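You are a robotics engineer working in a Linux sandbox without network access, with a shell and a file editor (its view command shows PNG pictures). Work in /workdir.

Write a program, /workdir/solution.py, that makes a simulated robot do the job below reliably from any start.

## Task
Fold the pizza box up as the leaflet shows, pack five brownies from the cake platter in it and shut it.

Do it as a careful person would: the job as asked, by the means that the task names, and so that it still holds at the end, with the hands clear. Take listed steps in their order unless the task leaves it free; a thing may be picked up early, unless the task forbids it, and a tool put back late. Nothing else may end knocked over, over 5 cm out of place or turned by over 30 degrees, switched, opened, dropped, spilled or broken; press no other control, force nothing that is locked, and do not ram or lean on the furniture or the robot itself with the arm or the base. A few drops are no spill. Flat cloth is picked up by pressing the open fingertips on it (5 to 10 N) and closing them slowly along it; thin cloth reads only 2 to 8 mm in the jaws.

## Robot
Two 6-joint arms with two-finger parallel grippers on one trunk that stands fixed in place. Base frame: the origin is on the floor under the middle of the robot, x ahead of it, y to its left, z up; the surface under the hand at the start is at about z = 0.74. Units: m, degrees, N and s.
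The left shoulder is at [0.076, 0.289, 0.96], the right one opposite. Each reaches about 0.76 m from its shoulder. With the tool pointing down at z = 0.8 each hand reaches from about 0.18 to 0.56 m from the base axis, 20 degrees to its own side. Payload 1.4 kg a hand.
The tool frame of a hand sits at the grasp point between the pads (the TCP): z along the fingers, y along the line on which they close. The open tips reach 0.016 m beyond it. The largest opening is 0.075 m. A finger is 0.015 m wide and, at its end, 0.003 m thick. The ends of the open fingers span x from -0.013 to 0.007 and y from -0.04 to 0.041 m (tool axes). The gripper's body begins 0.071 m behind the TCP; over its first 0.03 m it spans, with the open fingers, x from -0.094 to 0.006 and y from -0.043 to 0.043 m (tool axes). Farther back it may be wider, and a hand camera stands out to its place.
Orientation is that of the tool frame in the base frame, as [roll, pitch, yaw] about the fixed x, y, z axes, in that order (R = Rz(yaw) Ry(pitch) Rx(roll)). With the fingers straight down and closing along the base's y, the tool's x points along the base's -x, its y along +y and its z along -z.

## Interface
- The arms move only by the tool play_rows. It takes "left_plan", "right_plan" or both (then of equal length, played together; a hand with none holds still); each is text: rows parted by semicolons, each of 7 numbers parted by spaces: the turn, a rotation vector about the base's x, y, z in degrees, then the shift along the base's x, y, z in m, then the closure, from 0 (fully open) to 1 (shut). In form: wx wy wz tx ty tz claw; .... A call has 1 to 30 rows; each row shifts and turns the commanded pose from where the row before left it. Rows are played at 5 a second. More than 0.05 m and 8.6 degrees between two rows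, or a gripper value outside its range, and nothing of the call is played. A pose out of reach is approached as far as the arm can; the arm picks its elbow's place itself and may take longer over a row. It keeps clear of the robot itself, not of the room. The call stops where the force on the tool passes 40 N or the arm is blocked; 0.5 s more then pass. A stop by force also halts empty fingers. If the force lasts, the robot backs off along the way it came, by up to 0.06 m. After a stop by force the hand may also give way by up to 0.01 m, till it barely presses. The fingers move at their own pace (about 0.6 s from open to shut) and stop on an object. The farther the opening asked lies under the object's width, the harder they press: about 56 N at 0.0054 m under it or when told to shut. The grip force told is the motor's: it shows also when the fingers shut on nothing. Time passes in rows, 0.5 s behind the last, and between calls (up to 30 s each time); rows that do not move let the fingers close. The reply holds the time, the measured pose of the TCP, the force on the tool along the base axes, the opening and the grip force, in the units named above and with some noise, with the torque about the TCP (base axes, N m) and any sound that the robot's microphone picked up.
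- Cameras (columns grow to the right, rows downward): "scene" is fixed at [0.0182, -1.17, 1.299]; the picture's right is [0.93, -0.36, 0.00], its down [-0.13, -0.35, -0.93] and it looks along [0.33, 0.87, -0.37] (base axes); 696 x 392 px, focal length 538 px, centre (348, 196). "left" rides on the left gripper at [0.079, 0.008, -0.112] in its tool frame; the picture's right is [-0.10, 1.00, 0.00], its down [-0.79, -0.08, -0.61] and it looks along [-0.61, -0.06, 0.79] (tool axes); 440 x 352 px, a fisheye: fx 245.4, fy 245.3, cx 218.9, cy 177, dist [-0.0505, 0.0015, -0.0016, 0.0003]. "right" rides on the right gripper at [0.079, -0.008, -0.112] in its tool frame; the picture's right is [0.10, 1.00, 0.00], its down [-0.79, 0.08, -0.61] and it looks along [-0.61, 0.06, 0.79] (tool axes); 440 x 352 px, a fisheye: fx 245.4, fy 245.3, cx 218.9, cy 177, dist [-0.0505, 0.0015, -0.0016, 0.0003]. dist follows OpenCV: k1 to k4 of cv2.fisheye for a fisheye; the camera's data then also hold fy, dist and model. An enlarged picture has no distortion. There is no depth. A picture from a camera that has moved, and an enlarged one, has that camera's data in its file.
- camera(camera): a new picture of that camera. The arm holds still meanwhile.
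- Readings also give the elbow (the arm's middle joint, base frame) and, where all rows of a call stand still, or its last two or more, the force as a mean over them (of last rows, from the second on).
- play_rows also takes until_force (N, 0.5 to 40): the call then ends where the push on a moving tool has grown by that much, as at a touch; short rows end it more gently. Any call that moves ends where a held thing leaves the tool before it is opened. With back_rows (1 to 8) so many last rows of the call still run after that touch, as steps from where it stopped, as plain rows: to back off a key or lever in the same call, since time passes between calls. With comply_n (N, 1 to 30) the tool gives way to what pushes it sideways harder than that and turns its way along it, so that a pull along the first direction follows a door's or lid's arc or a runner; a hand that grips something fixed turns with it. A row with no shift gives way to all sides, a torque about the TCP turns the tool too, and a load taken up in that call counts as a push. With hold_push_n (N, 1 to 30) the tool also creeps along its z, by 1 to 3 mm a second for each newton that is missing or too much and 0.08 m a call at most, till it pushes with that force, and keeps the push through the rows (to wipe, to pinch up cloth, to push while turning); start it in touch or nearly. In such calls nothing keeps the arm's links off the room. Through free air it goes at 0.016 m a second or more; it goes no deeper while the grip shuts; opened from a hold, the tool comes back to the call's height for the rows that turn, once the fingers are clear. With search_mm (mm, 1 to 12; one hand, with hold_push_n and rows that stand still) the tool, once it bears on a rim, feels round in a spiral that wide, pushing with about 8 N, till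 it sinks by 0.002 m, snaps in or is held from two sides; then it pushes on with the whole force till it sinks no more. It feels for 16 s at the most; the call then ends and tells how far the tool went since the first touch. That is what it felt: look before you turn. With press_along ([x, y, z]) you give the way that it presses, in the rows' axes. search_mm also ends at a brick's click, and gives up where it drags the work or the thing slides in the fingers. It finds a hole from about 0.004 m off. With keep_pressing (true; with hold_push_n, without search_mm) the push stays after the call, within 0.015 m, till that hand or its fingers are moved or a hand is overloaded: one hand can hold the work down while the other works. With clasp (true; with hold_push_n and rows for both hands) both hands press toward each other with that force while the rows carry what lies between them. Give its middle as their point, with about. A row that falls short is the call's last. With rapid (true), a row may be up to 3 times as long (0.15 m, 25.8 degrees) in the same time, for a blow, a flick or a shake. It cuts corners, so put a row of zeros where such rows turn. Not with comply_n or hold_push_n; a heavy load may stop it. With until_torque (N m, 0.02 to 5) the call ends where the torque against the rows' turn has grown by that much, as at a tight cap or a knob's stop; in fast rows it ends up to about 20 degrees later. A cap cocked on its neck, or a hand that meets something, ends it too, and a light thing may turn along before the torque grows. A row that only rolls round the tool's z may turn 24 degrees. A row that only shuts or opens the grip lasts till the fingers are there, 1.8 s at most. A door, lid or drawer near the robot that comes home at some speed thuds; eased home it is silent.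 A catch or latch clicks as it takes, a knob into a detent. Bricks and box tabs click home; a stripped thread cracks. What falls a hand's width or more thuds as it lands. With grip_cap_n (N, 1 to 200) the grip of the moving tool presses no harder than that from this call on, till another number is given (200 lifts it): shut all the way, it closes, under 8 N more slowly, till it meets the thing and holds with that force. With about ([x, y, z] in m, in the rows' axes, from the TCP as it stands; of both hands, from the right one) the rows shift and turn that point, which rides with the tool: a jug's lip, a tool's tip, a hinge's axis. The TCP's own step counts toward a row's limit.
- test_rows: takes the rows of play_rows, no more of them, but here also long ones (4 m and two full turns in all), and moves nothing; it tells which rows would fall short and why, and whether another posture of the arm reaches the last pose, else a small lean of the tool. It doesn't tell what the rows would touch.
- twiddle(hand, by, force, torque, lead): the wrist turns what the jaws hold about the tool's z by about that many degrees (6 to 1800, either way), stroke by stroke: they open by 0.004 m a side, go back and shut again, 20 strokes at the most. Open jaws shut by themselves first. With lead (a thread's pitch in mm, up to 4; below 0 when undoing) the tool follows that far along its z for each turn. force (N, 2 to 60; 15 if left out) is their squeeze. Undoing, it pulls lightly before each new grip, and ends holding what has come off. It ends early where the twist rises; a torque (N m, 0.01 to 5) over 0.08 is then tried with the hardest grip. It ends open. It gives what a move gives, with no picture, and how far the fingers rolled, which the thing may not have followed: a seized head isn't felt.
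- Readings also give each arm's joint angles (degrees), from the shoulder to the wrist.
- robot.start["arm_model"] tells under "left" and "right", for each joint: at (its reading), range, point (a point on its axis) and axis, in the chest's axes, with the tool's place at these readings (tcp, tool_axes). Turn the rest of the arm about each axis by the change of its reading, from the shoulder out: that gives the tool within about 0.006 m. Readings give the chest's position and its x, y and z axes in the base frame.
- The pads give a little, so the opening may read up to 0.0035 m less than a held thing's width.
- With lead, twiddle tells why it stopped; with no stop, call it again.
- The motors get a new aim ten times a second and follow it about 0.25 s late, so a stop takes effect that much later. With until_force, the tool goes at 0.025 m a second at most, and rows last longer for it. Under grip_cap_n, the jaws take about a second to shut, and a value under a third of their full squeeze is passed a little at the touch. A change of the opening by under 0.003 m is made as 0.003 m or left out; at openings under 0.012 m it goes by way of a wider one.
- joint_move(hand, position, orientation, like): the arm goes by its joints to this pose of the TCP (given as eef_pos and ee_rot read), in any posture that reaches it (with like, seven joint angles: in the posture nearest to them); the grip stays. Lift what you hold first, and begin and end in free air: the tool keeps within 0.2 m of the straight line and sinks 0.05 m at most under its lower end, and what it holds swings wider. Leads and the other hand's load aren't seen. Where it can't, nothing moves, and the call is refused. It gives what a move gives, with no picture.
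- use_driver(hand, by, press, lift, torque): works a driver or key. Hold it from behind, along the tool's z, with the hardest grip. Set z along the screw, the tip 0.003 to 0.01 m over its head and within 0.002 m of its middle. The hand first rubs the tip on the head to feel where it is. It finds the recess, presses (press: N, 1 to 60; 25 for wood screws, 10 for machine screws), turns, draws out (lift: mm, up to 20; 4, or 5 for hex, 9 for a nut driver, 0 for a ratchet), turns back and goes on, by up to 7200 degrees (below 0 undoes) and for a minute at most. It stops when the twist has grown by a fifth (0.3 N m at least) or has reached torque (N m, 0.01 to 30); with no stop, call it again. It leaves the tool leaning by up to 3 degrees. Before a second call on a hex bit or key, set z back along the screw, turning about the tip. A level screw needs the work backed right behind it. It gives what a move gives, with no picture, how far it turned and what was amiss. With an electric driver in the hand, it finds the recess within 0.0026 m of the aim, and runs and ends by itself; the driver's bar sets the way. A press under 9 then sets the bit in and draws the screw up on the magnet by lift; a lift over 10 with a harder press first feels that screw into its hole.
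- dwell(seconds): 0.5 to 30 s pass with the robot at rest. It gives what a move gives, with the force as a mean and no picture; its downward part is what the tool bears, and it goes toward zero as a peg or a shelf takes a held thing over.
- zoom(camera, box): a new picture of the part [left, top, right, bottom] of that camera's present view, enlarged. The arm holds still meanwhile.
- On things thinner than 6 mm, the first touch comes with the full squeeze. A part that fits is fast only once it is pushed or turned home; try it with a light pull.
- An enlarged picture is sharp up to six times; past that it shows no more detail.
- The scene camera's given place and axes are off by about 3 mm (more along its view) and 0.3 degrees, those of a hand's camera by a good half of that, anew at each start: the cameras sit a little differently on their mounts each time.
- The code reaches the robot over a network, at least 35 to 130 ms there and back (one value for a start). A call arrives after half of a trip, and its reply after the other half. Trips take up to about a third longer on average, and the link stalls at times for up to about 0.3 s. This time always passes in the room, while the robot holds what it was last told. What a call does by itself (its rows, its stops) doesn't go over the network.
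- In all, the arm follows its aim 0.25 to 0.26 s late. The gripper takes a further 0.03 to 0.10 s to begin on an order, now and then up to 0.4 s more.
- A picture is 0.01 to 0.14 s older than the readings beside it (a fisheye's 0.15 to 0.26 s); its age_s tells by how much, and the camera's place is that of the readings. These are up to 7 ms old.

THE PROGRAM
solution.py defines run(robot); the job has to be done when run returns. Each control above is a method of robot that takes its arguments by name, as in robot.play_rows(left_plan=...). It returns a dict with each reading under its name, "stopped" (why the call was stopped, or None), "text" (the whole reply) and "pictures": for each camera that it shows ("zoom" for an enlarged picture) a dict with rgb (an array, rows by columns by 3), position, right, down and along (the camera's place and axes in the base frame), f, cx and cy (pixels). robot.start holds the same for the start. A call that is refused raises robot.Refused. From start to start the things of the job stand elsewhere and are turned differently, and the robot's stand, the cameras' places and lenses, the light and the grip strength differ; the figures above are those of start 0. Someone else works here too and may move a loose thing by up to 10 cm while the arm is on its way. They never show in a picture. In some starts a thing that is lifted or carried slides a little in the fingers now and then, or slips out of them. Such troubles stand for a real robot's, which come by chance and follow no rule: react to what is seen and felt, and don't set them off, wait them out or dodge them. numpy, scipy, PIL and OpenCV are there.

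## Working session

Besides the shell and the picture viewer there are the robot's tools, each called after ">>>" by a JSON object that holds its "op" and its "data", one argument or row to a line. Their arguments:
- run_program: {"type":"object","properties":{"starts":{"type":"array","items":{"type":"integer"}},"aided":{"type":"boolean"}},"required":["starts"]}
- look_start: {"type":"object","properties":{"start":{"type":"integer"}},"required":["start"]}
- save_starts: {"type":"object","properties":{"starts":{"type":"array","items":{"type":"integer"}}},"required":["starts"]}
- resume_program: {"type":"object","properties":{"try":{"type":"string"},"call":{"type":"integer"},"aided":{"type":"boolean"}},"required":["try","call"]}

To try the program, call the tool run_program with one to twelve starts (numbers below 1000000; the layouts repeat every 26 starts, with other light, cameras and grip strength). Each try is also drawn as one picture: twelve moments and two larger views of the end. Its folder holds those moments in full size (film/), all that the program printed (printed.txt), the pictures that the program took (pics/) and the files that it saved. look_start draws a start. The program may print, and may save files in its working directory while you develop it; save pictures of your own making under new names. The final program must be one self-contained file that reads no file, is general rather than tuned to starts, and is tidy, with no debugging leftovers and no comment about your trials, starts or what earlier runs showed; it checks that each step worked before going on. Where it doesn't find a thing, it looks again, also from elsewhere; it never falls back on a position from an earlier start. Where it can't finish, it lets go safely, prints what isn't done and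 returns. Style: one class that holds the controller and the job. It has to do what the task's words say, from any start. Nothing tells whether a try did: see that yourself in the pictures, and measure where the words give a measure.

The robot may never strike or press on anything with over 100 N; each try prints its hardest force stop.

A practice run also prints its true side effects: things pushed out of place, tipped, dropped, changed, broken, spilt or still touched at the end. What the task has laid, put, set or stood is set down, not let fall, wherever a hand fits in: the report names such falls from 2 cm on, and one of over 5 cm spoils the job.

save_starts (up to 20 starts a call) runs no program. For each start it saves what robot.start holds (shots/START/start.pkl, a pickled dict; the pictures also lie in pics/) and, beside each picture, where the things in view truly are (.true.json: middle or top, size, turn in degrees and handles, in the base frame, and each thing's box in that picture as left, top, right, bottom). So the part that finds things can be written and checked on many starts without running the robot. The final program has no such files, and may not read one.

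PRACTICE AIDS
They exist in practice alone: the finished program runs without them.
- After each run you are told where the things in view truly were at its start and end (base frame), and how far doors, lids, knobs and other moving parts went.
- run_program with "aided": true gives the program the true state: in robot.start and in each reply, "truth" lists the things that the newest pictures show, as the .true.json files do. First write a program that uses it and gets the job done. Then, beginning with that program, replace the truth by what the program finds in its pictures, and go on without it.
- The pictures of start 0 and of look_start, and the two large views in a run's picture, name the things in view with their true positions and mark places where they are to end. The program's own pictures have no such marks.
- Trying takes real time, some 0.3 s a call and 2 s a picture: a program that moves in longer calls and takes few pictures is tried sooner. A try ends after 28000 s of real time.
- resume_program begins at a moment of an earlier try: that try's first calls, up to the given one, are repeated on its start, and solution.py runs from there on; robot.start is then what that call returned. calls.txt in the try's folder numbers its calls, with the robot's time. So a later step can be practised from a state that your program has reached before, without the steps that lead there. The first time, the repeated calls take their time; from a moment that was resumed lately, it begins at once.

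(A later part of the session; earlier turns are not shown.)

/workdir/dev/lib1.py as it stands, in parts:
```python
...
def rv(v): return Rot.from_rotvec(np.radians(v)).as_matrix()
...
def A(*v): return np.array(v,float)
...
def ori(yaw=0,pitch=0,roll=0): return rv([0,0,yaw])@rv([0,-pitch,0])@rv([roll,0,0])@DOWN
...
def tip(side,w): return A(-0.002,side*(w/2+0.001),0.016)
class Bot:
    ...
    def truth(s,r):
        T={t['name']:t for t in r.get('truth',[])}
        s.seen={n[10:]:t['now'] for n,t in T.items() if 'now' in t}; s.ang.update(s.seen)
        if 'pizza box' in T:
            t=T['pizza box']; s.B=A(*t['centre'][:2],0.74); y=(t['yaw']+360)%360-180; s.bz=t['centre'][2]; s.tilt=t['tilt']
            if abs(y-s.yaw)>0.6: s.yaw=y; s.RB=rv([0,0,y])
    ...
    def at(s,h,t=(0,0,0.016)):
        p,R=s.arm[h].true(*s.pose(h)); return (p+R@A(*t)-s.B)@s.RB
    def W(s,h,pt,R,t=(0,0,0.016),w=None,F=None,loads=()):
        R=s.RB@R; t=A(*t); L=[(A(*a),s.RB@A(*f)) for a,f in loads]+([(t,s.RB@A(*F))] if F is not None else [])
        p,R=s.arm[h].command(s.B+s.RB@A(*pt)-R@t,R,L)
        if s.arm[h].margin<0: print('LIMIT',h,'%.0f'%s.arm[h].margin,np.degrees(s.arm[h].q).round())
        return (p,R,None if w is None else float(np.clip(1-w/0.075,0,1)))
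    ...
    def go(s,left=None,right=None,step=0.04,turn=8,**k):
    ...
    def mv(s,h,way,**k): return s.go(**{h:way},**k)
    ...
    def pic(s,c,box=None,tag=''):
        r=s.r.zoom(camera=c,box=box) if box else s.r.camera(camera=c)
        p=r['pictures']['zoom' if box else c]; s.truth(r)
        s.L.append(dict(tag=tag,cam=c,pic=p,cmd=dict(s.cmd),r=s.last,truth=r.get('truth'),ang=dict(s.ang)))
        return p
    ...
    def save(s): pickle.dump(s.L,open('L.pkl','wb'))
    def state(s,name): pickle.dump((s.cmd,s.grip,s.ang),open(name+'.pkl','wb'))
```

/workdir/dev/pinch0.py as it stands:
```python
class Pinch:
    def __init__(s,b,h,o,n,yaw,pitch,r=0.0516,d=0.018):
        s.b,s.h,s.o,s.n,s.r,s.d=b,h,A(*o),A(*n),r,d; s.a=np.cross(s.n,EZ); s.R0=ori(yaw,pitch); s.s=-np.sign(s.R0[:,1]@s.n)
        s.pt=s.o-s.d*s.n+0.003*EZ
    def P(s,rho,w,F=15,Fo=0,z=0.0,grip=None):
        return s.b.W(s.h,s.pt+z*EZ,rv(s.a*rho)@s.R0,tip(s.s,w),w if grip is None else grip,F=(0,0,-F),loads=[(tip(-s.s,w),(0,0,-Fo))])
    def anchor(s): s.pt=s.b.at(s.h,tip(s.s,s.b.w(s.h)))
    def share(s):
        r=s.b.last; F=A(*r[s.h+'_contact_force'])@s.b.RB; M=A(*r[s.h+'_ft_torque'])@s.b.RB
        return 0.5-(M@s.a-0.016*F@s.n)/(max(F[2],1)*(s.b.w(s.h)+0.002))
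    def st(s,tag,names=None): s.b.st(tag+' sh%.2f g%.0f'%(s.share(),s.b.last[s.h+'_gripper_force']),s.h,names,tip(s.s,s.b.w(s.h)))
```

>>> {"op": "run_program", "data": {
  "starts": [20],
  "aided": true
}}

```text
start 20: the program ran to its end; ended at 51 s after 25 calls; force stops 0; side effects: none; picture: runs/020_start20/film.png
truly, at the start (base frame, m): pizza box middle [0.376, 0.053, 0.741], turned -179.0 degrees; brownie middle [0.615, -0.15, 0.757], turned -87.0 degrees; pizza box inside top [0.376, 0.051, 0.743], turned -179.0 degrees; brownie middle [0.616, 0.16, 0.757], turned -87.0 degrees; brownie middle [0.616, -0.072, 0.757], turned -88.0 degrees; brownie middle [0.614, 0.083, 0.757], turned -92.0 degrees; brownie middle [0.615, 0.005, 0.757], turned -91.0 degrees; pizza box right front ear middle [0.251, 0.178, 0.741], turned to -0.0 degrees (shut 90.0, open 0.0); pizza box front wall middle [0.373, 0.18, 0.741], turned to -0.0 degrees (shut 90.0, open 0.0); pizza box wall top middle [0.373, 0.209, 0.741], turned to -0.0 degrees (shut 90.0, open 0.0); pizza box right side middle [0.254, 0.05, 0.741], turned to 0.0 degrees (shut 90.0, open 0.0); pizza box inner wall middle [0.372, 0.237, 0.741], turned to 0.0 degrees (shut 90.0, open 0.0); pizza box lid flap middle [0.382, -0.314, 0.741], turned to 0.0 degrees (shut 90.0, open 0.0); pizza box left front ear middle [0.495, 0.182, 0.741], turned to -0.0 degrees (shut 90.0, open 0.0); pizza box left side middle [0.498, 0.055, 0.741], turned to 0.0 degrees (shut 90.0, open 0.0); pizza box right back ear middle [0.256, -0.076, 0.741], turned to 0.0 degrees (shut 90.0, open 0.0)
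truly, at the end (base frame, m): pizza box middle [0.371, 0.052, 0.742], turned -178.0 degrees; brownie middle [0.615, -0.15, 0.757], turned -87.0 degrees; pizza box inside top [0.371, 0.05, 0.743], turned -178.0 degrees; brownie middle [0.616, 0.16, 0.757], turned -87.0 degrees; brownie middle [0.616, -0.072, 0.757], turned -88.0 degrees; brownie middle [0.614, 0.083, 0.757], turned -92.0 degrees; brownie middle [0.615, 0.005, 0.757], turned -91.0 degrees; pizza box left side middle [0.492, 0.055, 0.748], turned to 15.0 degrees (shut 90.0, open 0.0); pizza box left front ear middle [0.488, 0.183, 0.748], turned to 0.0 degrees (shut 90.0, open 0.0); pizza box front wall middle [0.367, 0.179, 0.742], turned to 0.0 degrees (shut 90.0, open 0.0); pizza box wall top middle [0.366, 0.208, 0.742], turned to -0.0 degrees (shut 90.0, open 0.0); pizza box inner wall middle [0.365, 0.236, 0.742], turned to -0.0 degrees (shut 90.0, open 0.0); cake platter middle [0.615, 0.005, 0.743], turned -90.0 degrees; pizza box left back ear middle [0.496, -0.071, 0.748], turned to 0.0 degrees (shut 90.0, open 0.0); pizza box lid middle [0.379, -0.198, 0.742], turned to -0.0 degrees (shut 90.0, open 0.0); pizza box lid flap middle [0.382, -0.315, 0.741], turned to 0.0 degrees (shut 90.0, open 0.0)
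truly, parts that move: pizza box right front ear turns from 90 (shut) to 0 (open) degrees: -0 at the start, -0 to -0 on the way, -0 at the end; pizza box front wall turns from 90 (shut) to 0 (open) degrees: -0 at the start, -0 to 0.1 on the way, 0 at the end; pizza box wall top turns from 90 (shut) to 0 (open) degrees: -0 at the start, -0 to -0 on the way, -0 at the end; pizza box right side turns from 90 (shut) to 0 (open) degrees: 0 at the start, 0 to 0 on the way, -0 at the end; pizza box inner wall turns from 90 (shut) to 0 (open) degrees: 0 at the start, 0 to 0 on the way, -0 at the end; pizza box lid flap turns from 90 (shut) to 0 (open) degrees: 0 at the start, 0 to 0 on the way, 0 at the end; pizza box left front ear turns from 90 (shut) to 0 (open) degrees: -0 at the start, -0 to -0 on the way, 0 at the end; pizza box left side turns from 90 (shut) to 0 (open) degrees: 0 at the start, 0 to 46.1 on the way, 15 at the end
down sh-0.00 g0 t7 {'left side': 0} B [376.  53.] 1.3  F [-3. -1. 23.] w74.5 [77. 53. -3.]
pinch sh0.76 g15 t14 {'left side': 0} B [378.  53.] 1.3  F [ 0. -1. 24.] w62.5 [83. 53. -4.]
lift sh1.16 g12 t15 {'left side': 13} B [378.  53.] 1.3  F [ 2. -0. 24.] w61.9 [80. 53. -4.]
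stroke sh0.66 g0 t17 {'left side': 7} B [378.  53.] 1.3  F [-3. -1. 25.] w45.0 [74. 57. -5.]
back sh0.96 g0 t20 {'left side': 7} B [378.  53.] 1.3  F [-1. -1. 20.] w69.7 [83. 54. -3.]
pinch sh0.98 g8 t22 {'left side': 7} B [378.  53.] 1.3  F [-1. -1. 21.] w62.3 [84. 54. -3.]
STOP stopped in row 4 (left hand): the arm was blocked (hand on something outside); the commanded pose is now the measured one
stroke sh-0.71 g0 t24 {'left side': 15} B [376.  53.] 1.3  F [-1. -0.  0.] w47.9 [94. 53.  3.]
back sh0.93 g0 t26 {'left side': 15} B [375.  52.] 1.3  F [-0.  0. 18.] w69.7 [93. 56. -3.]
pinch sh0.98 g8 t28 {'left side': 15} B [375.  52.] 1.3  F [ 0. -0. 19.] w50.5 [93. 54. -3.]
stroke sh0.97 g15 t30 {'left side': 46} B [375.  52.] 1.3  F [ 0. -0. 24.] w46.5 [89. 55. -4.]
back sh0.95 g0 t32 {'left side': 15} B [375.  52.] 1.3  F [ 0. -0. 20.] w69.3 [97. 55. -3.]
pinch sh0.94 g14 t34 {'left side': 15} B [375.  53.] 1.3  F [-1. -0. 21.] w47.1 [98. 54. -3.]
stroke sh0.97 g10 t35 {'left side': 43} B [375.  53.] 1.3  F [-2.  0. 27.] w46.5 [90. 54. -3.]
over10 sh0.91 g9 t38 {'left side': 30} B [375.  53.] 1.3  F [ 2.  0. 15.] w46.4 [93. 52. -1.]
free sh0.91 g0 t39 {'left side': 19} B [375.  52.] 1.3  F [ 1.  0. 12.] w50.2 [96. 55. -1.]
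over20 sh0.95 g8 t41 {'left side': 31} B [375.  52.] 1.3  F [ 4.  2. 17.] w46.9 [92. 53. -2.]
free sh0.69 g0 t42 {'left side': 17} B [375.  52.] 1.3  F [ 1.  0. 11.] w49.6 [94. 54. -1.]
over30 sh-0.61 g0 t44 {'left side': 16} B [376.  53.] 1.3  F [ 1. -0. 17.] w4.6 [93. 52. -2.]
free sh0.65 g0 t46 {'left side': 15} B [376.  52.] 1.3  F [-0.  0. 13.] w49.4 [93. 54. -1.]
dwell sh0.17 g0 t51 {'left side': 15} B [371.  52.] 2.0  F [ 0.  0. -2.] w50.2 [84. 56. 85.]
```

```bash
cd /workdir && cat >> dev/lib1.py <<'E'
    def load(s,run,name='s'): s.cmd,s.grip,s.ang=pickle.load(open('/workdir/runs/%s/%s.pkl'%(run,name),'rb')); s.truth(s.last)
    def wait(s,t): s.last=s.r.dwell(seconds=t); s.truth(s.last)
def cs(a): return np.cos(np.radians(a)),np.sin(np.radians(a))
E
cat > /tmp/e.py <<'E'
def run(robot):
    b=Bot(robot); b.load('020_start20'); h='left'; N=['left side']; ang=lambda:b.ang['left side']
    RH=ori(20,0,25); H=lambda z,F=0: b.W('right',[0.0,-0.07,z],RH,w=0,F=(0,0,-F))
    R=ori(-90,20); t=tip(1,0.075)
    def P(th,pre=0,T=0,out=0):
        c,s=cs(th); x=0.0516*c; z=0.0015+0.0516*s-0.009
        if th>90: z=0.038; x=z*c/s
        z=min(z,0.038)
        return b.W(h,[0.0964+x+out+0.002,0.06,z],R,t,0.075,F=(-pre*c-T*s,0,-pre*s*0.5+T*c))
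    b.go(right=[H(0.1),H(0.02)],left=[b.W(h,[0.16,0.06,0.08],R,t,0.075),P(15,out=0.008)]); b.go(right=[H(0.003),H(0.003,24)],step=0.02); b.st('hold','right',N,(0,0,0.016))
    for goal,wait in ((45,0),(60,0),(60,6),(90,0),(110,0),(110,6),(125,0)):
        a=ang(); b.mv(h,[P(a,out=0.008),P(a,6*(a<55),0)]+[P(x,6*np.clip((80-x)/40,0,1),3) for x in np.linspace(a,goal,2+int((goal-a)/10))[1:]],step=0.012); 
        if wait: b.wait(wait)
        b.st('push%d'%goal,h,N,t); b.mv(h,[P(max(ang()-38,12),out=0.01)],step=0.02); b.st('  free',h,N,t)
    b.wait(8); b.st('dwell',h,N,t); b.pic(h)
    b.state('s'); b.save()
E
cat dev/lib1.py dev/pinch0.py /tmp/e.py > solution.py
```

```text
(no output)
```

>>> {"op": "resume_program", "data": {
  "try": "020_start20",
  "call": 25,
  "aided": true
}}

```text
start 20: the program ran to its end; ended at 109 s after 20 calls; force stops 0; side effects: bake box is still touched; bake box left side is still touched; picture: runs/021_start20/film.png
truly, at the start (base frame, m): pizza box middle [0.376, 0.053, 0.741], turned -179.0 degrees; brownie middle [0.615, -0.15, 0.757], turned -87.0 degrees; pizza box inside top [0.376, 0.051, 0.743], turned -179.0 degrees; brownie middle [0.616, 0.16, 0.757], turned -87.0 degrees; brownie middle [0.616, -0.072, 0.757], turned -88.0 degrees; brownie middle [0.614, 0.083, 0.757], turned -92.0 degrees; brownie middle [0.615, 0.005, 0.757], turned -91.0 degrees; pizza box right front ear middle [0.251, 0.178, 0.741], turned to -0.0 degrees (shut 90.0, open 0.0); pizza box front wall middle [0.373, 0.18, 0.741], turned to -0.0 degrees (shut 90.0, open 0.0); pizza box wall top middle [0.373, 0.209, 0.741], turned to -0.0 degrees (shut 90.0, open 0.0); pizza box right side middle [0.254, 0.05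, 0.741], turned to 0.0 degrees (shut 90.0, open 0.0); pizza box inner wall middle [0.372, 0.237, 0.741], turned to 0.0 degrees (shut 90.0, open 0.0); pizza box lid flap middle [0.382, -0.314, 0.741], turned to 0.0 degrees (shut 90.0, open 0.0); pizza box left front ear middle [0.495, 0.182, 0.741], turned to -0.0 degrees (shut 90.0, open 0.0); pizza box left side middle [0.498, 0.055, 0.741], turned to 0.0 degrees (shut 90.0, open 0.0); pizza box right back ear middle [0.256, -0.076, 0.741], turned to 0.0 degrees (shut 90.0, open 0.0)
truly, at the end (base frame, m): pizza box middle [0.367, 0.052, 0.741], turned -177.0 degrees; brownie middle [0.615, -0.15, 0.757], turned -87.0 degrees; pizza box inside top [0.367, 0.05, 0.743], turned -177.0 degrees; brownie middle [0.616, 0.16, 0.757], turned -87.0 degrees; brownie middle [0.616, -0.072, 0.757], turned -88.0 degrees; brownie middle [0.614, 0.083, 0.757], turned -92.0 degrees; brownie middle [0.615, 0.005, 0.757], turned -91.0 degrees; pizza box back wall middle [0.374, -0.075, 0.741], turned to 0.0 degrees (shut 90.0, open 0.0); pizza box left front ear middle [0.47, 0.185, 0.763], turned to 0.0 degrees (shut 90.0, open 0.0); pizza box left side middle [0.477, 0.058, 0.763], turned to 58.7 degrees (shut 90.0, open 0.0); pizza box left back ear middle [0.483, -0.069, 0.763], turned to 0.0 degrees (shut 90.0, open 0.0); pizza box front wall middle [0.36, 0.179, 0.742], turned to 0.0 degrees (shut 90.0, open 0.0); pizza box right back ear middle [0.252, -0.081, 0.742], turned to 0.0 degrees (shut 90.0, open 0.0); pizza box wall top middle [0.358, 0.208, 0.742], turned to -0.0 degrees (shut 90.0, open 0.0); pizza box right side middle [0.245, 0.045, 0.742], turned to 0.0 degrees (shut 90.0, open 0.0); pizza box inner wall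 middle [0.357, 0.236, 0.742], turned to -0.0 degrees (shut 90.0, open 0.0)
truly, parts that move: pizza box right front ear turns from 90 (shut) to 0 (open) degrees: -0 at the start, -0 to -0 on the way, -0 at the end; pizza box front wall turns from 90 (shut) to 0 (open) degrees: -0 at the start, -0 to 0.1 on the way, 0 at the end; pizza box wall top turns from 90 (shut) to 0 (open) degrees: -0 at the start, -0 to -0 on the way, -0 at the end; pizza box right side turns from 90 (shut) to 0 (open) degrees: 0 at the start, 0 to 0 on the way, 0 at the end; pizza box inner wall turns from 90 (shut) to 0 (open) degrees: 0 at the start, 0 to 0 on the way, -0 at the end; pizza box lid flap turns from 90 (shut) to 0 (open) degrees: 0 at the start, 0 to 0 on the way, 0 at the end; pizza box left front ear turns from 90 (shut) to 0 (open) degrees: -0 at the start, -0 to -0 on the way, 0 at the end; pizza box left side turns from 90 (shut) to 0 (open) degrees: 0 at the start, 0 to 100.8 on the way, 58.7 at the end
hold t55 {'left side': 15} B [371.  52.] 2.0  F [ 0.  0. 25.] w0.0 [  0. -78.   2.]
push45 t58 {'left side': 39} B [371.  52.] 2.0  F [9. 1. 1.] w75.0 [134.  58.  22.]
  free t60 {'left side': 20} B [371.  52.] 2.0  F [-1.  1.  0.] w75.0 [149.  59.   1.]
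push60 t63 {'left side': 57} B [370.  52.] 2.0  F [ 7.  0. -2.] w75.0 [124.  58.  26.]
  free t64 {'left side': 26} B [370.  52.] 2.0  F [-0. -0.  0.] w75.0 [150.  59.   7.]
push60 t73 {'left side': 60} B [369.  52.] 2.0  F [ 6.  1. -0.] w75.0 [120.  60.  26.]
  free t75 {'left side': 33} B [369.  52.] 2.0  F [-3.  0. -0.] w75.0 [149.  58.  11.]
push90 t78 {'left side': 88} B [369.  52.] 2.0  F [ 6.  0. -0.] w75.0 [97. 59. 29.]
  free t79 {'left side': 46} B [369.  52.] 2.0  F [-2.  1.  0.] w75.0 [135.  60.  31.]
push110 t83 {'left side': 92} B [369.  52.] 2.0  F [6. 0. 1.] w75.0 [93. 59. 32.]
  free t84 {'left side': 50} B [369.  52.] 2.0  F [-2.  1.  0.] w75.0 [132.  61.  31.]
push110 t94 {'left side': 93} B [368.  52.] 3.0  F [ 6. -0.  0.] w75.0 [94. 59. 28.]
  free t95 {'left side': 54} B [368.  52.] 3.0  F [-2.  0.  1.] w75.0 [130.  61.  32.]
push125 t98 {'left side': 101} B [367.  52.] 3.0  F [ 7.  1. -0.] w75.0 [89. 62. 30.]
  free t100 {'left side': 60} B [367.  52.] 3.0  F [-0.  1.  0.] w75.0 [125.  62.  34.]
dwell t109 {'left side': 59} B [367.  52.] 3.0  F [0. 1. 0.] w75.0 [126.  62.  34.]
```

```bash
cd /workdir && cat > /tmp/e.py <<'E'
def run(robot):
    b=Bot(robot); b.load('021_start20'); h='left'; N=['left side']; ang=lambda:b.ang['left side']
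    R=ori(-90,20); t=tip(1,0.075)
    def P(x,z,F=(0,0,0)): return b.W(h,[0.0964+x,0.06,z],R,t,0.075,F=F)
    def arc(th,r=0.04):
        c,s=cs(th); return P(r*c+0.003*s,0.0015+r*s-0.002*c,(-6*s,0,6*c))
    def free():
        b.mv(h,[P(0.0,0.045),P(0.06,0.03)],step=0.025); b.st('  free',h,N,t)
    b.mv(h,[P(0.06,0.03)]); b.st('  free',h,N,t)
    for goal,wait in ((115,0),(130,0),(130,0),(130,8),(145,0),(160,0),(160,8)):
        b.mv(h,[P(0.03,0.03),P(0.012,0.035,(-5,0,0))]+[arc(x) for x in np.linspace(90,goal,1+int((goal-80)/10))],step=0.015)
        if wait: b.wait(wait)
        b.st('push%d'%goal,h,N,t); free()
    b.wait(10); b.st('dwell',h,N,t)
    b.state('s'); b.save()
E
cat dev/lib1.py dev/pinch0.py /tmp/e.py > solution.py
```

```text
(no output)
```

>>> {"op": "resume_program", "data": {
  "try": "021_start20",
  "call": 45,
  "aided": true
}}

```text
start 20: the program ran to its end; ended at 174 s after 18 calls; force stops 0; side effects: bake box is still touched; bake box left back ear is still touched; picture: runs/022_start20/film.png
truly, at the start (base frame, m): pizza box middle [0.376, 0.053, 0.741], turned -179.0 degrees; brownie middle [0.615, -0.15, 0.757], turned -87.0 degrees; pizza box inside top [0.376, 0.051, 0.743], turned -179.0 degrees; brownie middle [0.616, 0.16, 0.757], turned -87.0 degrees; brownie middle [0.616, -0.072, 0.757], turned -88.0 degrees; brownie middle [0.614, 0.083, 0.757], turned -92.0 degrees; brownie middle [0.615, 0.005, 0.757], turned -91.0 degrees; pizza box right front ear middle [0.251, 0.178, 0.741], turned to -0.0 degrees (shut 90.0, open 0.0); pizza box front wall middle [0.373, 0.18, 0.741], turned to -0.0 degrees (shut 90.0, open 0.0); pizza box wall top middle [0.373, 0.209, 0.741], turned to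 -0.0 degrees (shut 90.0, open 0.0); pizza box right side middle [0.254, 0.05, 0.741], turned to 0.0 degrees (shut 90.0, open 0.0); pizza box inner wall middle [0.372, 0.237, 0.741], turned to 0.0 degrees (shut 90.0, open 0.0); pizza box lid flap middle [0.382, -0.314, 0.741], turned to 0.0 degrees (shut 90.0, open 0.0); pizza box left front ear middle [0.495, 0.182, 0.741], turned to -0.0 degrees (shut 90.0, open 0.0); pizza box left side middle [0.498, 0.055, 0.741], turned to 0.0 degrees (shut 90.0, open 0.0); pizza box right back ear middle [0.256, -0.076, 0.741], turned to 0.0 degrees (shut 90.0, open 0.0)
truly, at the end (base frame, m): pizza box middle [0.347, 0.048, 0.741], turned -169.0 degrees; brownie middle [0.615, -0.15, 0.757], turned -87.0 degrees; pizza box inside top [0.347, 0.046, 0.743], turned -169.0 degrees; brownie middle [0.616, 0.16, 0.757], turned -87.0 degrees; brownie middle [0.616, -0.072, 0.757], turned -88.0 degrees; brownie middle [0.614, 0.083, 0.757], turned -92.0 degrees; brownie middle [0.615, 0.005, 0.757], turned -91.0 degrees; pizza box back wall middle [0.372, -0.077, 0.741], turned to 0.0 degrees (shut 90.0, open 0.0); pizza box left front ear middle [0.408, 0.19, 0.766], turned to -0.8 degrees (shut 90.0, open 0.0); pizza box left side middle [0.432, 0.065, 0.765], turned to 110.8 degrees (shut 90.0, open 0.0); pizza box left back ear middle [0.457, -0.059, 0.765], turned to 0.2 degrees (shut 90.0, open 0.0); pizza box right back ear middle [0.252, -0.101, 0.742], turned to 0.1 degrees (shut 90.0, open 0.0); pizza box front wall middle [0.322, 0.173, 0.742], turned to 0.0 degrees (shut 90.0, open 0.0); pizza box wall top middle [0.316, 0.201, 0.742], turned to -0.0 degrees (shut 90.0, open 0.0); pizza box right side middle [0.227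, 0.024, 0.742], turned to 0.1 degrees (shut 90.0, open 0.0); pizza box lid middle [0.396, -0.197, 0.741], turned to -0.0 degrees (shut 90.0, open 0.0)
truly, parts that move: pizza box right front ear turns from 90 (shut) to 0 (open) degrees: -0 at the start, -0 to -0 on the way, -0 at the end; pizza box front wall turns from 90 (shut) to 0 (open) degrees: -0 at the start, -0 to -0 on the way, 0 at the end; pizza box wall top turns from 90 (shut) to 0 (open) degrees: -0 at the start, -0 to -0 on the way, -0 at the end; pizza box right side turns from 90 (shut) to 0 (open) degrees: 0 at the start, 0 to 0.1 on the way, 0.1 at the end; pizza box inner wall turns from 90 (shut) to 0 (open) degrees: 0 at the start, 0 to 0 on the way, -0 at the end; pizza box lid flap turns from 90 (shut) to 0 (open) degrees: 0 at the start, 0 to 0 on the way, 0 at the end; pizza box left front ear turns from 90 (shut) to 0 (open) degrees: -0 at the start, -6.9 to -0 on the way, -0.8 at the end; pizza box left side turns from 90 (shut) to 0 (open) degrees: 0 at the start, 0 to 138.2 on the way, 110.8 at the end
  free t109 {'left side': 56} B [367.  52.] 3.0  F [-2.  1.  0.] w75.0 [149.  61.  26.]
push115 t112 {'left side': 100} B [360.  51.] 6.0  F [7. 0. 1.] w75.0 [90. 65. 24.]
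  free t114 {'left side': 56} B [360.  51.] 6.0  F [-2.  0.  1.] w75.0 [146.  64.  26.]
push130 t117 {'left side': 113} B [354.  50.] 8.0  F [7. 1. 3.] w75.0 [83. 65. 23.]
  free t119 {'left side': 60} B [354.  50.] 8.0  F [-3.  0.  0.] w75.0 [150.  62.  25.]
push130 t123 {'left side': 125} B [350.  49.] 10.0  F [7. 1. 4.] w75.0 [79. 64. 21.]
  free t124 {'left side': 65} B [350.  49.] 10.0  F [-2.  1.  0.] w75.0 [148.  63.  26.]
push130 t136 {'left side': 135} B [348.  48.] 11.0  F [6. 2. 3.] w75.0 [73. 66. 22.]
  free t138 {'left side': 109} B [348.  48.] 11.0  F [-2.  1.  1.] w75.0 [148.  62.  26.]
push145 t141 {'left side': 138} B [348.  48.] 11.0  F [5. 3. 7.] w75.0 [69. 68. 23.]
  free t143 {'left side': 109} B [348.  48.] 11.0  F [-2.  1.  0.] w75.0 [150.  63.  26.]
push160 t147 {'left side': 138} B [347.  48.] 11.0  F [ 4.  2. 10.] w75.0 [73. 65. 20.]
  free t149 {'left side': 110} B [347.  48.] 11.0  F [-2.  0.  0.] w75.0 [149.  63.  26.]
push160 t162 {'left side': 138} B [347.  48.] 11.0  F [ 4.  3. 10.] w75.0 [72. 65. 19.]
  free t164 {'left side': 111} B [347.  48.] 11.0  F [-2. -0.  0.] w75.0 [150.  64.  26.]
dwell t174 {'left side': 111} B [347.  48.] 11.0  F [-2.  0.  1.] w75.0 [151.  64.  27.]
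```

```bash
cd /workdir && python3 -c "
from PIL import Image
im=Image.open('runs/022_start20/film.png'); print(im.size)
import glob; f=sorted(glob.glob('runs/022_start20/film/*')); print(f[-4:])
w,h=im.size; im.crop((0,int(h*0.58),w,h)).save('/tmp/a.png')"
```

```text
(1280, 1000)
['runs/022_start20/film/08_136s.png', 'runs/022_start20/film/09_153s.png', 'runs/022_start20/film/10_162s.png', 'runs/022_start20/film/11_174s.png']
```

View /tmp/a.png

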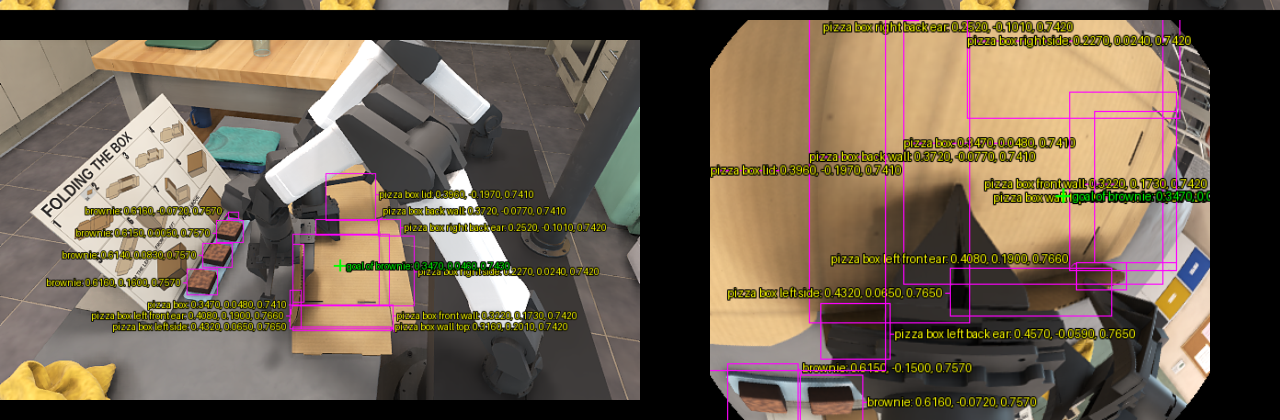

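```bash
cd /workdir && cat > /tmp/e.py <<'E'
def run(robot):
    b=Bot(robot); b.load('022_start20'); h='left'; N=['left side']; ang=lambda:b.ang['left side']
    RH=ori(20,0,25); H=lambda x,z,F=0,R=RH: b.W('right',[x,-0.07,z],R,w=0,F=(0,0,-F))
    b.go(right=[H(0,0.005),H(-0.03,0.03),H(-0.04,0.07)]); b.st('holder off',h,N)
    R2=ori(65,30)
    b.go(right=[H(-0.01,0.07,R=R2),H(-0.01,0.02,R=R2)]); b.go(right=[H(-0.01,0.003,R=R2),H(-0.01,0.003,28,R2)],step=0.02); b.st('hold','right',N)
    R=ori(-90,20); t=tip(1,0.075)
    b.mv(h,[b.W(h,[0.155,0.06,0.09],R,t,0.075),b.W(h,[0.15,0.06,0.08],R,tip(1,0),0),b.W(h,[0.15,0.06,0.03],R,tip(1,0),0)])
    t=tip(1,0)
    def P(x,z,F=(0,0,0),rho=0): return b.W(h,[0.0964+x,0.06,z],rv([0,rho,0])@R,t,0,F=F)
    def arc(th,r=0.038):
        c,s=cs(th); return P(r*c+0.005*s,0.0015+r*s-0.002*c,(-5*s,0,5*c),np.clip((th-60)/3,0,20))
    def free(g):
        b.mv(h,[arc(x,0.045) for x in np.arange(g,70,-20)]+[P(0.06,0.03)],step=0.025); b.st('  free',h,N,t)
    for goal,wait in ((155,0),(180,0),(180,0),(180,10)):
        b.mv(h,[P(0.03,0.03)]+[arc(x) for x in np.linspace(80,goal,1+int((goal-80)/10))],step=0.015)
        if goal==180: b.mv(h,[P(-0.038,0.006,(0,0,-15),20)])
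        if wait: b.wait(wait)
        b.st('push%d'%goal,h,N,t); free(goal)
    b.wait(10); b.st('dwell',h,N,t)
    b.state('s'); b.save()
E
cat dev/lib1.py dev/pinch0.py /tmp/e.py > solution.py
```

```text
(no output)
```

>>> {"op": "resume_program", "data": {
  "try": "022_start20",
  "call": 63,
  "aided": true
}}

```text
start 20: the program ran to its end; ended at 230 s after 17 calls; force stops 0; side effects: bake box is still touched; bake box left side is still touched; picture: runs/023_start20/film.png
truly, at the start (base frame, m): pizza box middle [0.376, 0.053, 0.741], turned -179.0 degrees; brownie middle [0.615, -0.15, 0.757], turned -87.0 degrees; pizza box inside top [0.376, 0.051, 0.743], turned -179.0 degrees; brownie middle [0.616, 0.16, 0.757], turned -87.0 degrees; brownie middle [0.616, -0.072, 0.757], turned -88.0 degrees; brownie middle [0.614, 0.083, 0.757], turned -92.0 degrees; brownie middle [0.615, 0.005, 0.757], turned -91.0 degrees; pizza box right front ear middle [0.251, 0.178, 0.741], turned to -0.0 degrees (shut 90.0, open 0.0); pizza box front wall middle [0.373, 0.18, 0.741], turned to -0.0 degrees (shut 90.0, open 0.0); pizza box wall top middle [0.373, 0.209, 0.741], turned to -0.0 degrees (shut 90.0, open 0.0); pizza box right side middle [0.254, 0.05, 0.741], turned to 0.0 degrees (shut 90.0, open 0.0); pizza box inner wall middle [0.372, 0.237, 0.741], turned to 0.0 degrees (shut 90.0, open 0.0); pizza box lid flap middle [0.382, -0.314, 0.741], turned to 0.0 degrees (shut 90.0, open 0.0); pizza box left front ear middle [0.495, 0.182, 0.741], turned to -0.0 degrees (shut 90.0, open 0.0); pizza box left side middle [0.498, 0.055, 0.741], turned to 0.0 degrees (shut 90.0, open 0.0); pizza box right back ear middle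 [0.256, -0.076, 0.741], turned to 0.0 degrees (shut 90.0, open 0.0)
truly, at the end (base frame, m): pizza box middle [0.358, 0.048, 0.741], turned -172.0 degrees; pizza box inside top [0.358, 0.047, 0.743], turned -172.0 degrees; brownie middle [0.616, 0.16, 0.757], turned -87.0 degrees; brownie middle [0.616, -0.072, 0.757], turned -88.0 degrees; brownie middle [0.614, 0.083, 0.757], turned -92.0 degrees; brownie middle [0.615, 0.005, 0.757], turned -91.0 degrees; pizza box back wall middle [0.376, -0.078, 0.741], turned to 0.0 degrees (shut 90.0, open 0.0); pizza box left front ear middle [0.45, 0.189, 0.764], turned to -14.9 degrees (shut 90.0, open 0.0); pizza box left side middle [0.461, 0.063, 0.766], turned to 73.0 degrees (shut 90.0, open 0.0); pizza box right back ear middle [0.255, -0.094, 0.742], turned to 0.1 degrees (shut 90.0, open 0.0); pizza box front wall middle [0.34, 0.174, 0.742], turned to 0.0 degrees (shut 90.0, open 0.0); pizza box right side middle [0.237, 0.031, 0.742], turned to 0.1 degrees (shut 90.0, open 0.0); pizza box left back ear middle [0.486, -0.061, 0.764], turned to -15.5 degrees (shut 90.0, open 0.0); pizza box wall top middle [0.336, 0.203, 0.742], turned to -0.0 degrees (shut 90.0, open 0.0); pizza box inner wall middle [0.332, 0.231, 0.742], turned to -0.0 degrees (shut 90.0, open 0.0); pizza box lid middle [0.393, -0.199, 0.742], turned to -0.0 degrees (shut 90.0, open 0.0)
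truly, parts that move: pizza box right front ear turns from 90 (shut) to 0 (open) degrees: -0 at the start, -0 to -0 on the way, -0 at the end; pizza box front wall turns from 90 (shut) to 0 (open) degrees: -0 at the start, -0 to -0 on the way, 0 at the end; pizza box wall top turns from 90 (shut) to 0 (open) degrees: -0 at the start, -0 to -0 on the way, -0 at the end; pizza box right side turns from 90 (shut) to 0 (open) degrees: 0 at the start, 0 to 0.1 on the way, 0.1 at the end; pizza box inner wall turns from 90 (shut) to 0 (open) degrees: 0 at the start, 0 to 0 on the way, -0 at the end; pizza box lid flap turns from 90 (shut) to 0 (open) degrees: 0 at the start, 0 to 0 on the way, 0 at the end; pizza box left front ear turns from 90 (shut) to 0 (open) degrees: -0 at the start, -76.2 to -0 on the way, -14.9 at the end; pizza box left side turns from 90 (shut) to 0 (open) degrees: 0 at the start, 0 to 160.7 on the way, 73 at the end
holder off t176 {'left side': 82} B [346.  48.] 11.0  F [-1.  1.  0.] w75.0 
hold t180 {'left side': 82} B [346.  48.] 11.0  F [-2. -1. 31.] w0.0 
push155 t185 {'left side': 140} B [346.  48.] 11.0  F [4. 1. 9.] w0.0 [65. 66. 26.]
  free t188 {'left side': 82} B [346.  48.] 11.0  F [-1. -1. -0.] w0.0 [143.  63.  28.]
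push180 t192 {'left side': 149} B [346.  48.] 11.0  F [ 1.  1. 21.] w0.0 [63. 67. 18.]
  free t195 {'left side': 86} B [346.  48.] 11.0  F [-2.  1.  1.] w0.0 [144.  61.  28.]
push180 t199 {'left side': 161} B [346.  48.] 11.0  F [-0.  1. 19.] w0.0 [55. 67. 12.]
  free t202 {'left side': 78} B [352.  47.] 9.0  F [-8. -1.  4.] w0.0 [101.  69.  28.]
push180 t217 {'left side': 78} B [352.  47.] 9.0  F [ 2. -0. 15.] w0.0 [44. 71. -2.]
  free t220 {'left side': 74} B [357.  48.] 8.0  F [-8. -1.  3.] w0.0 [105.  66.  29.]
dwell t230 {'left side': 73} B [358.  48.] 8.0  F [-6. -0.  2.] w0.0 [105.  66.  29.]
```

```bash
cd /workdir
cat > /tmp/e.py <<'E'
def run(robot):
    b=Bot(robot); b.load('021_start20'); h='left'; N=['left side']; ang=lambda:b.ang['left side']
    R=ori(-90,20); t=tip(1,0.075)
    def P(x,z,F=(0,0,0)): return b.W(h,[0.0964+x,0.03,z],R,t,0.075,F=F)
    b.mv(h,[P(0.06,0.035)]); b.st('  free',h,N,t)
    for wait in (0,0,0,4,8,16,30,30,0):
        b.mv(h,[P(0.02,0.035),P(-0.004,0.038,(-5,0,0))],step=0.015); a=ang()
        if wait: b.wait(wait)
        s='hold %d: %.1f %.1f F%.1f'%(wait,a,ang(),b.last['left_contact_force'][0])
        b.mv(h,[P(0.06,0.035)],step=0.02); print(s,'rest',ang(),b.B[0])
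    b.wait(20); print(ang())
E
cat dev/lib1.py dev/pinch0.py /tmp/e.py > solution.py
```

```text
(no output)
```

>>> {"op": "resume_program", "data": {
  "try": "021_start20",
  "call": 45,
  "aided": true
}}

```text
start 20: the program ran to its end; ended at 257 s after 25 calls; force stops 0; side effects: bake box is still touched; picture: runs/024_start20/film.png
truly, at the start (base frame, m): pizza box middle [0.376, 0.053, 0.741], turned -179.0 degrees; brownie middle [0.615, -0.15, 0.757], turned -87.0 degrees; pizza box inside top [0.376, 0.051, 0.743], turned -179.0 degrees; brownie middle [0.616, 0.16, 0.757], turned -87.0 degrees; brownie middle [0.616, -0.072, 0.757], turned -88.0 degrees; brownie middle [0.614, 0.083, 0.757], turned -92.0 degrees; brownie middle [0.615, 0.005, 0.757], turned -91.0 degrees; pizza box right front ear middle [0.251, 0.178, 0.741], turned to -0.0 degrees (shut 90.0, open 0.0); pizza box front wall middle [0.373, 0.18, 0.741], turned to -0.0 degrees (shut 90.0, open 0.0); pizza box wall top middle [0.373, 0.209, 0.741], turned to -0.0 degrees (shut 90.0, open 0.0); pizza box right side middle [0.254, 0.05, 0.741], turned to 0.0 degrees (shut 90.0, open 0.0); pizza box inner wall middle [0.372, 0.237, 0.741], turned to 0.0 degrees (shut 90.0, open 0.0); pizza box lid flap middle [0.382, -0.314, 0.741], turned to 0.0 degrees (shut 90.0, open 0.0); pizza box left front ear middle [0.495, 0.182, 0.741], turned to -0.0 degrees (shut 90.0, open 0.0); pizza box left side middle [0.498, 0.055, 0.741], turned to 0.0 degrees (shut 90.0, open 0.0); pizza box right back ear middle [0.256, -0.076, 0.741], turned to 0.0 degrees (shut 90.0, open 0.0)
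truly, at the end (base frame, m): pizza box middle [0.36, 0.051, 0.741], turned -175.0 degrees; brownie middle [0.615, -0.15, 0.757], turned -87.0 degrees; pizza box inside top [0.36, 0.049, 0.743], turned -175.0 degrees; brownie middle [0.616, 0.16, 0.757], turned -87.0 degrees; brownie middle [0.616, -0.072, 0.757], turned -88.0 degrees; brownie middle [0.614, 0.083, 0.757], turned -92.0 degrees; brownie middle [0.615, 0.005, 0.757], turned -91.0 degrees; pizza box left side middle [0.47, 0.061, 0.763], turned to 56.3 degrees (shut 90.0, open 0.0); pizza box back wall middle [0.371, -0.076, 0.741], turned to 0.0 degrees (shut 90.0, open 0.0); pizza box left front ear middle [0.459, 0.188, 0.763], turned to 0.0 degrees (shut 90.0, open 0.0); pizza box left back ear middle [0.481, -0.066, 0.763], turned to 0.0 degrees (shut 90.0, open 0.0); pizza box right back ear middle [0.249, -0.086, 0.742], turned to 0.0 degrees (shut 90.0, open 0.0); pizza box right side middle [0.238, 0.041, 0.742], turned to 0.0 degrees (shut 90.0, open 0.0); pizza box front wall middle [0.349, 0.178, 0.742], turned to 0.0 degrees (shut 90.0, open 0.0); pizza box lid middle [0.381, -0.197, 0.741], turned to -0.0 degrees (shut 90.0, open 0.0); pizza box wall top middle [0.346, 0.207, 0.742], turned to -0.0 degrees (shut 90.0, open 0.0)
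truly, parts that move: pizza box right front ear turns from 90 (shut) to 0 (open) degrees: -0 at the start, -0 to -0 on the way, -0 at the end; pizza box front wall turns from 90 (shut) to 0 (open) degrees: -0 at the start, -0 to -0 on the way, 0 at the end; pizza box wall top turns from 90 (shut) to 0 (open) degrees: -0 at the start, -0 to -0 on the way, -0 at the end; pizza box right side turns from 90 (shut) to 0 (open) degrees: 0 at the start, 0 to 0 on the way, 0 at the end; pizza box inner wall turns from 90 (shut) to 0 (open) degrees: 0 at the start, 0 to 0 on the way, -0 at the end; pizza box lid flap turns from 90 (shut) to 0 (open) degrees: 0 at the start, 0 to 0 on the way, 0 at the end; pizza box left front ear turns from 90 (shut) to 0 (open) degrees: -0 at the start, -0 to -0 on the way, 0 at the end; pizza box left side turns from 90 (shut) to 0 (open) degrees: 0 at the start, 0 to 99.4 on the way, 56.3 at the end
  free t109 {'left side': 56} B [367.  52.] 3.0  F [-2.  1.  0.] w75.0 [151.  34.  32.]
hold 0: 99.4 99.4 F7.4 rest 56.0 0.367
hold 0: 98.9 98.9 F8.7 rest 56.2 0.366
hold 0: 98.4 98.4 F6.1 rest 56.3 0.366
hold 4: 98.0 98.0 F7.1 rest 56.3 0.366
hold 8: 97.5 97.5 F6.6 rest 56.3 0.365
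hold 16: 96.8 96.8 F5.3 rest 56.3 0.364
hold 30: 96.3 96.3 F5.2 rest 56.3 0.362
hold 30: 95.6 95.6 F6.0 rest 56.3 0.36
hold 0: 94.6 94.6 F7.0 rest 56.3 0.36
56.3
```

```bash
cd /workdir
cat > /tmp/e.py <<'E'
def run(robot):
    b=Bot(robot); h='left'; N=['left side']; ang=lambda:b.ang['left side']
    RH=ori(80,15,0); H=lambda x,y,z,F=0: b.W('right',[x,y,z],RH,w=0,F=(0,0,-F))
    b.go(left=[b.W(h,[0.12,0.12,0.15],ori(-45))],right=[H(-0.05,0.0,0.1),H(-0.05,0.0,0.02)]); b.go(right=[H(-0.05,0,0.003),H(-0.05,0,0.003,28)],step=0.02); b.st('hold','right',N,(0,0,0.016))
    for yaw,pitch,lean,w,pre,down in ((-90,15,6,0.075,12,6),(-90,15,6,0.075,8,4),(-90,30,18,0.04,10,5),(-90,0,6,0.075,12,6),(0,0,0,0.0,12,6),(0,0,0,0.04,12,6),(-90,30,6,0.075,12,6)):
        R=rv([0,lean,0])@ori(yaw,pitch); t=tip(1,w)-A(0,0.001,0) if yaw else A(0.002,0,0.016)
        P=lambda x,z,F=(0,0,0): b.W(h,[0.148+x,0.06,z],R,t,w,F=F)
        b.mv(h,[P(0.006,0.04),P(0.006,0.015)]); b.mv(h,[P(0.006,0.0),P(0.006,0,(0,0,-down))],step=0.015); s='%s at %s'%((yaw,pitch,lean,w,pre,down),(b.at(h,t)*1e3).round())
        b.mv(h,[P(0,0,(-pre,0,-down))],step=0.012); s+=' pre %s F %s'%((b.at(h,t)*1e3).round(),A(*b.last['left_contact_force']).round())
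        b.mv(h,[P(0,0,(-pre,0,2)),P(-0.001,0.009,(-pre,0,3))],step=0.006); s+=' up %s F %s'%((b.at(h,t)*1e3).round(),A(*b.last['left_contact_force']).round())
        print(s,'ANG',ang(),(b.B[:2]*1e3).round(),b.yaw)
        b.mv(h,[P(0.012,0.012),P(0.01,0.04)]); 
        if ang()>1: b.mv(h,[P(-0.012,0.04),P(-0.012,0.003,(0,0,-8)),P(-0.012,0.04)],step=0.02); print('   flat',ang())
    b.state('s'); b.save()
E
cat dev/lib1.py /tmp/e.py > solution.py
```

```text
(no output)
```

>>> {"op": "run_program", "data": {
  "starts": [20],
  "aided": true
}}

```text
start 20: the program ran to its end; ended at 65 s after 39 calls; force stops 0; side effects: bake box is still touched; picture: runs/025_start20/film.png
truly, at the start (base frame, m): pizza box middle [0.376, 0.053, 0.741], turned -179.0 degrees; brownie middle [0.615, -0.15, 0.757], turned -87.0 degrees; pizza box inside top [0.376, 0.051, 0.743], turned -179.0 degrees; brownie middle [0.616, 0.16, 0.757], turned -87.0 degrees; brownie middle [0.616, -0.072, 0.757], turned -88.0 degrees; brownie middle [0.614, 0.083, 0.757], turned -92.0 degrees; brownie middle [0.615, 0.005, 0.757], turned -91.0 degrees; pizza box right front ear middle [0.251, 0.178, 0.741], turned to -0.0 degrees (shut 90.0, open 0.0); pizza box front wall middle [0.373, 0.18, 0.741], turned to -0.0 degrees (shut 90.0, open 0.0); pizza box wall top middle [0.373, 0.209, 0.741], turned to -0.0 degrees (shut 90.0, open 0.0); pizza box right side middle [0.254, 0.05, 0.741], turned to 0.0 degrees (shut 90.0, open 0.0); pizza box inner wall middle [0.372, 0.237, 0.741], turned to 0.0 degrees (shut 90.0, open 0.0); pizza box lid flap middle [0.382, -0.314, 0.741], turned to 0.0 degrees (shut 90.0, open 0.0); pizza box left front ear middle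 [0.495, 0.182, 0.741], turned to -0.0 degrees (shut 90.0, open 0.0); pizza box left side middle [0.498, 0.055, 0.741], turned to 0.0 degrees (shut 90.0, open 0.0); pizza box right back ear middle [0.256, -0.076, 0.741], turned to 0.0 degrees (shut 90.0, open 0.0)
truly, at the end (base frame, m): pizza box middle [0.374, 0.053, 0.741], turned -179.0 degrees; pizza box inside top [0.374, 0.051, 0.743], turned -179.0 degrees; brownie middle [0.616, 0.16, 0.757], turned -87.0 degrees; brownie middle [0.614, 0.083, 0.757], turned -92.0 degrees; brownie middle [0.615, 0.005, 0.757], turned -91.0 degrees; pizza box right side middle [0.252, 0.05, 0.742], turned to 0.0 degrees (shut 90.0, open 0.0); pizza box left front ear middle [0.493, 0.183, 0.742], turned to 0.7 degrees (shut 90.0, open 0.0); pizza box left side middle [0.496, 0.055, 0.742], turned to 0.0 degrees (shut 90.0, open 0.0); pizza box back wall middle [0.377, -0.075, 0.741], turned to 0.0 degrees (shut 90.0, open 0.0); pizza box right back ear middle [0.255, -0.077, 0.742], turned to 0.0 degrees (shut 90.0, open 0.0); pizza box front wall middle [0.371, 0.18, 0.742], turned to 0.0 degrees (shut 90.0, open 0.0); pizza box right front ear middle [0.249, 0.177, 0.742], turned to 0.0 degrees (shut 90.0, open 0.0); pizza box wall top middle [0.37, 0.209, 0.742], turned to -0.0 degrees (shut 90.0, open 0.0); cake platter middle [0.615, 0.005, 0.743], turned -90.0 degrees; pizza box inner wall middle [0.37, 0.237, 0.742], turned to -0.0 degrees (shut 90.0, open 0.0); pizza box left back ear middle [0.499, -0.071, 0.742], turned to 0.4 degrees (shut 90.0, open 0.0)
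truly, parts that move: pizza box right front ear turns from 90 (shut) to 0 (open) degrees: -0 at the start, -0 to -0 on the way, 0 at the end; pizza box front wall turns from 90 (shut) to 0 (open) degrees: -0 at the start, -0 to 0.1 on the way, 0 at the end; pizza box wall top turns from 90 (shut) to 0 (open) degrees: -0 at the start, -0 to -0 on the way, -0 at the end; pizza box right side turns from 90 (shut) to 0 (open) degrees: 0 at the start, 0 to 0 on the way, 0 at the end; pizza box inner wall turns from 90 (shut) to 0 (open) degrees: 0 at the start, 0 to 0 on the way, -0 at the end; pizza box lid flap turns from 90 (shut) to 0 (open) degrees: 0 at the start, 0 to 0 on the way, 0 at the end; pizza box left front ear turns from 90 (shut) to 0 (open) degrees: -0 at the start, -0 to 0.7 on the way, 0.7 at the end; pizza box left side turns from 90 (shut) to 0 (open) degrees: 0 at the start, 0 to 1.4 on the way, 0 at the end
, 10, 5) at [160.  61.  -1.] pre [144.  61.  -1.] F [ 8. -1.  4.] up [143.  60.   0.] F [ 8.  1. -2.] ANG 0.8 [376.  53.] 1.3
LIMIT left -38 [ 15.  85.  13.  90.  57. -70.]
LIMIT left -50 [ 15.  80.  18.  91.  57. -70.]
   flat -0.0
STOP  out of reach, approached as far as the arm can: row 4 (row 4: the arm would meet the other arm; short by 0.003 m and 1.0 degrees)
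STOP  out of reach, approached as far as the arm can: row 1 (row 1: the arm would meet the other arm; short by 0.005 m and 1.0 degrees)
(-90, 0, 6, 0.075, 12, 6) at [155.  59.  -4.] pre [144.  59.  -4.] F [ 7. -1.  4.] up [144.  59.  -4.] F [ 8. -0.  5.] ANG -0.0 [376.  53.] 1.3
   flat 1.4
LIMIT left -153 [20. 74. 28. 77. 90. 23.]
LIMIT left -137 [20. 79. 24. 76. 90. 23.]
STOP  approached as far as the arm can: row 6 (row 6: the arm can't take that pose from this posture; short by 0.003 m and 4.0 degrees)
LIMIT left -124 [20. 80. 24. 75. 90. 23.]
LIMIT left -123 [20. 82. 25. 74. 91. 23.]
LIMIT left -74 [22. 86. 24. 92. 87. 23.]
LIMIT left -56 [22. 84. 20. 95. 86. 23.]
LIMIT left -55 [22. 83. 19. 97. 86. 23.]
STOP each, approached as far as the arm can: row 8 (row 8: joint 4 at its end (1 is at the shoulder); short by 0.006 m and 0.0 degrees)
(0, 0, 0, 0.0, 12, 6) at [128.  66.  -3.] pre [70. 71. -0.] F [4. 1. 8.] up [41. 72.  8.] F [ 2.  0. -0.] ANG 0.0 [374.  53.] 1.3
LIMIT left -164 [20. 79. 24. 76. 90. 23.]
LIMIT left -180 [20. 76. 24. 79. 90. 23.]
LIMIT left -136 [20. 74. 29. 76. 90. 23.]
LIMIT left -121 [20. 79. 24. 77. 90. 23.]
LIMIT left -102 [20. 80. 25. 75. 90. 23.]
LIMIT left -100 [20. 82. 26. 73. 91. 23.]
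LIMIT left -54 [22. 87. 21. 93. 86. 23.]
LIMIT left -56 [22. 84. 20. 95. 86. 23.]
LIMIT left -55 [22. 83. 19. 97. 86. 23.]
STOP each, approached as far as the arm can: row 7 (row 7: joint 4 at its end (1 is at the shoulder); short by 0.006 m and 0.0 degrees)
(0, 0, 0, 0.04, 12, 6) at [150.  63.  -2.] pre [84. 68.  0.] F [-0.  2.  3.] up [63. 69. 10.] F [ 1.  0. -1.] ANG 0.0 [374.  53.] 1.3
LIMIT left -164 [20. 79. 24. 76. 90. 23.]
LIMIT left -180 [20. 76. 24. 79. 90. 23.]
STOP  out of reach, approached as far as the arm can: row 6 (row 6: the arm would meet the other arm; short by 0.004 m and 1.0 degrees)
STOP  out of reach, approached as far as the arm can: row 1 (row 1: the arm would meet the other arm; short by 0.005 m and 1.0 degrees)
(-90, 30, 6, 0.075, 12, 6) at [159.  59.  -1.] pre [143.  59.  -1.] F [ 5. -0.  6.] up [143.  59.  -1.] F [ 6. -0.  5.] ANG -0.0 [374.  53.] 1.3
```

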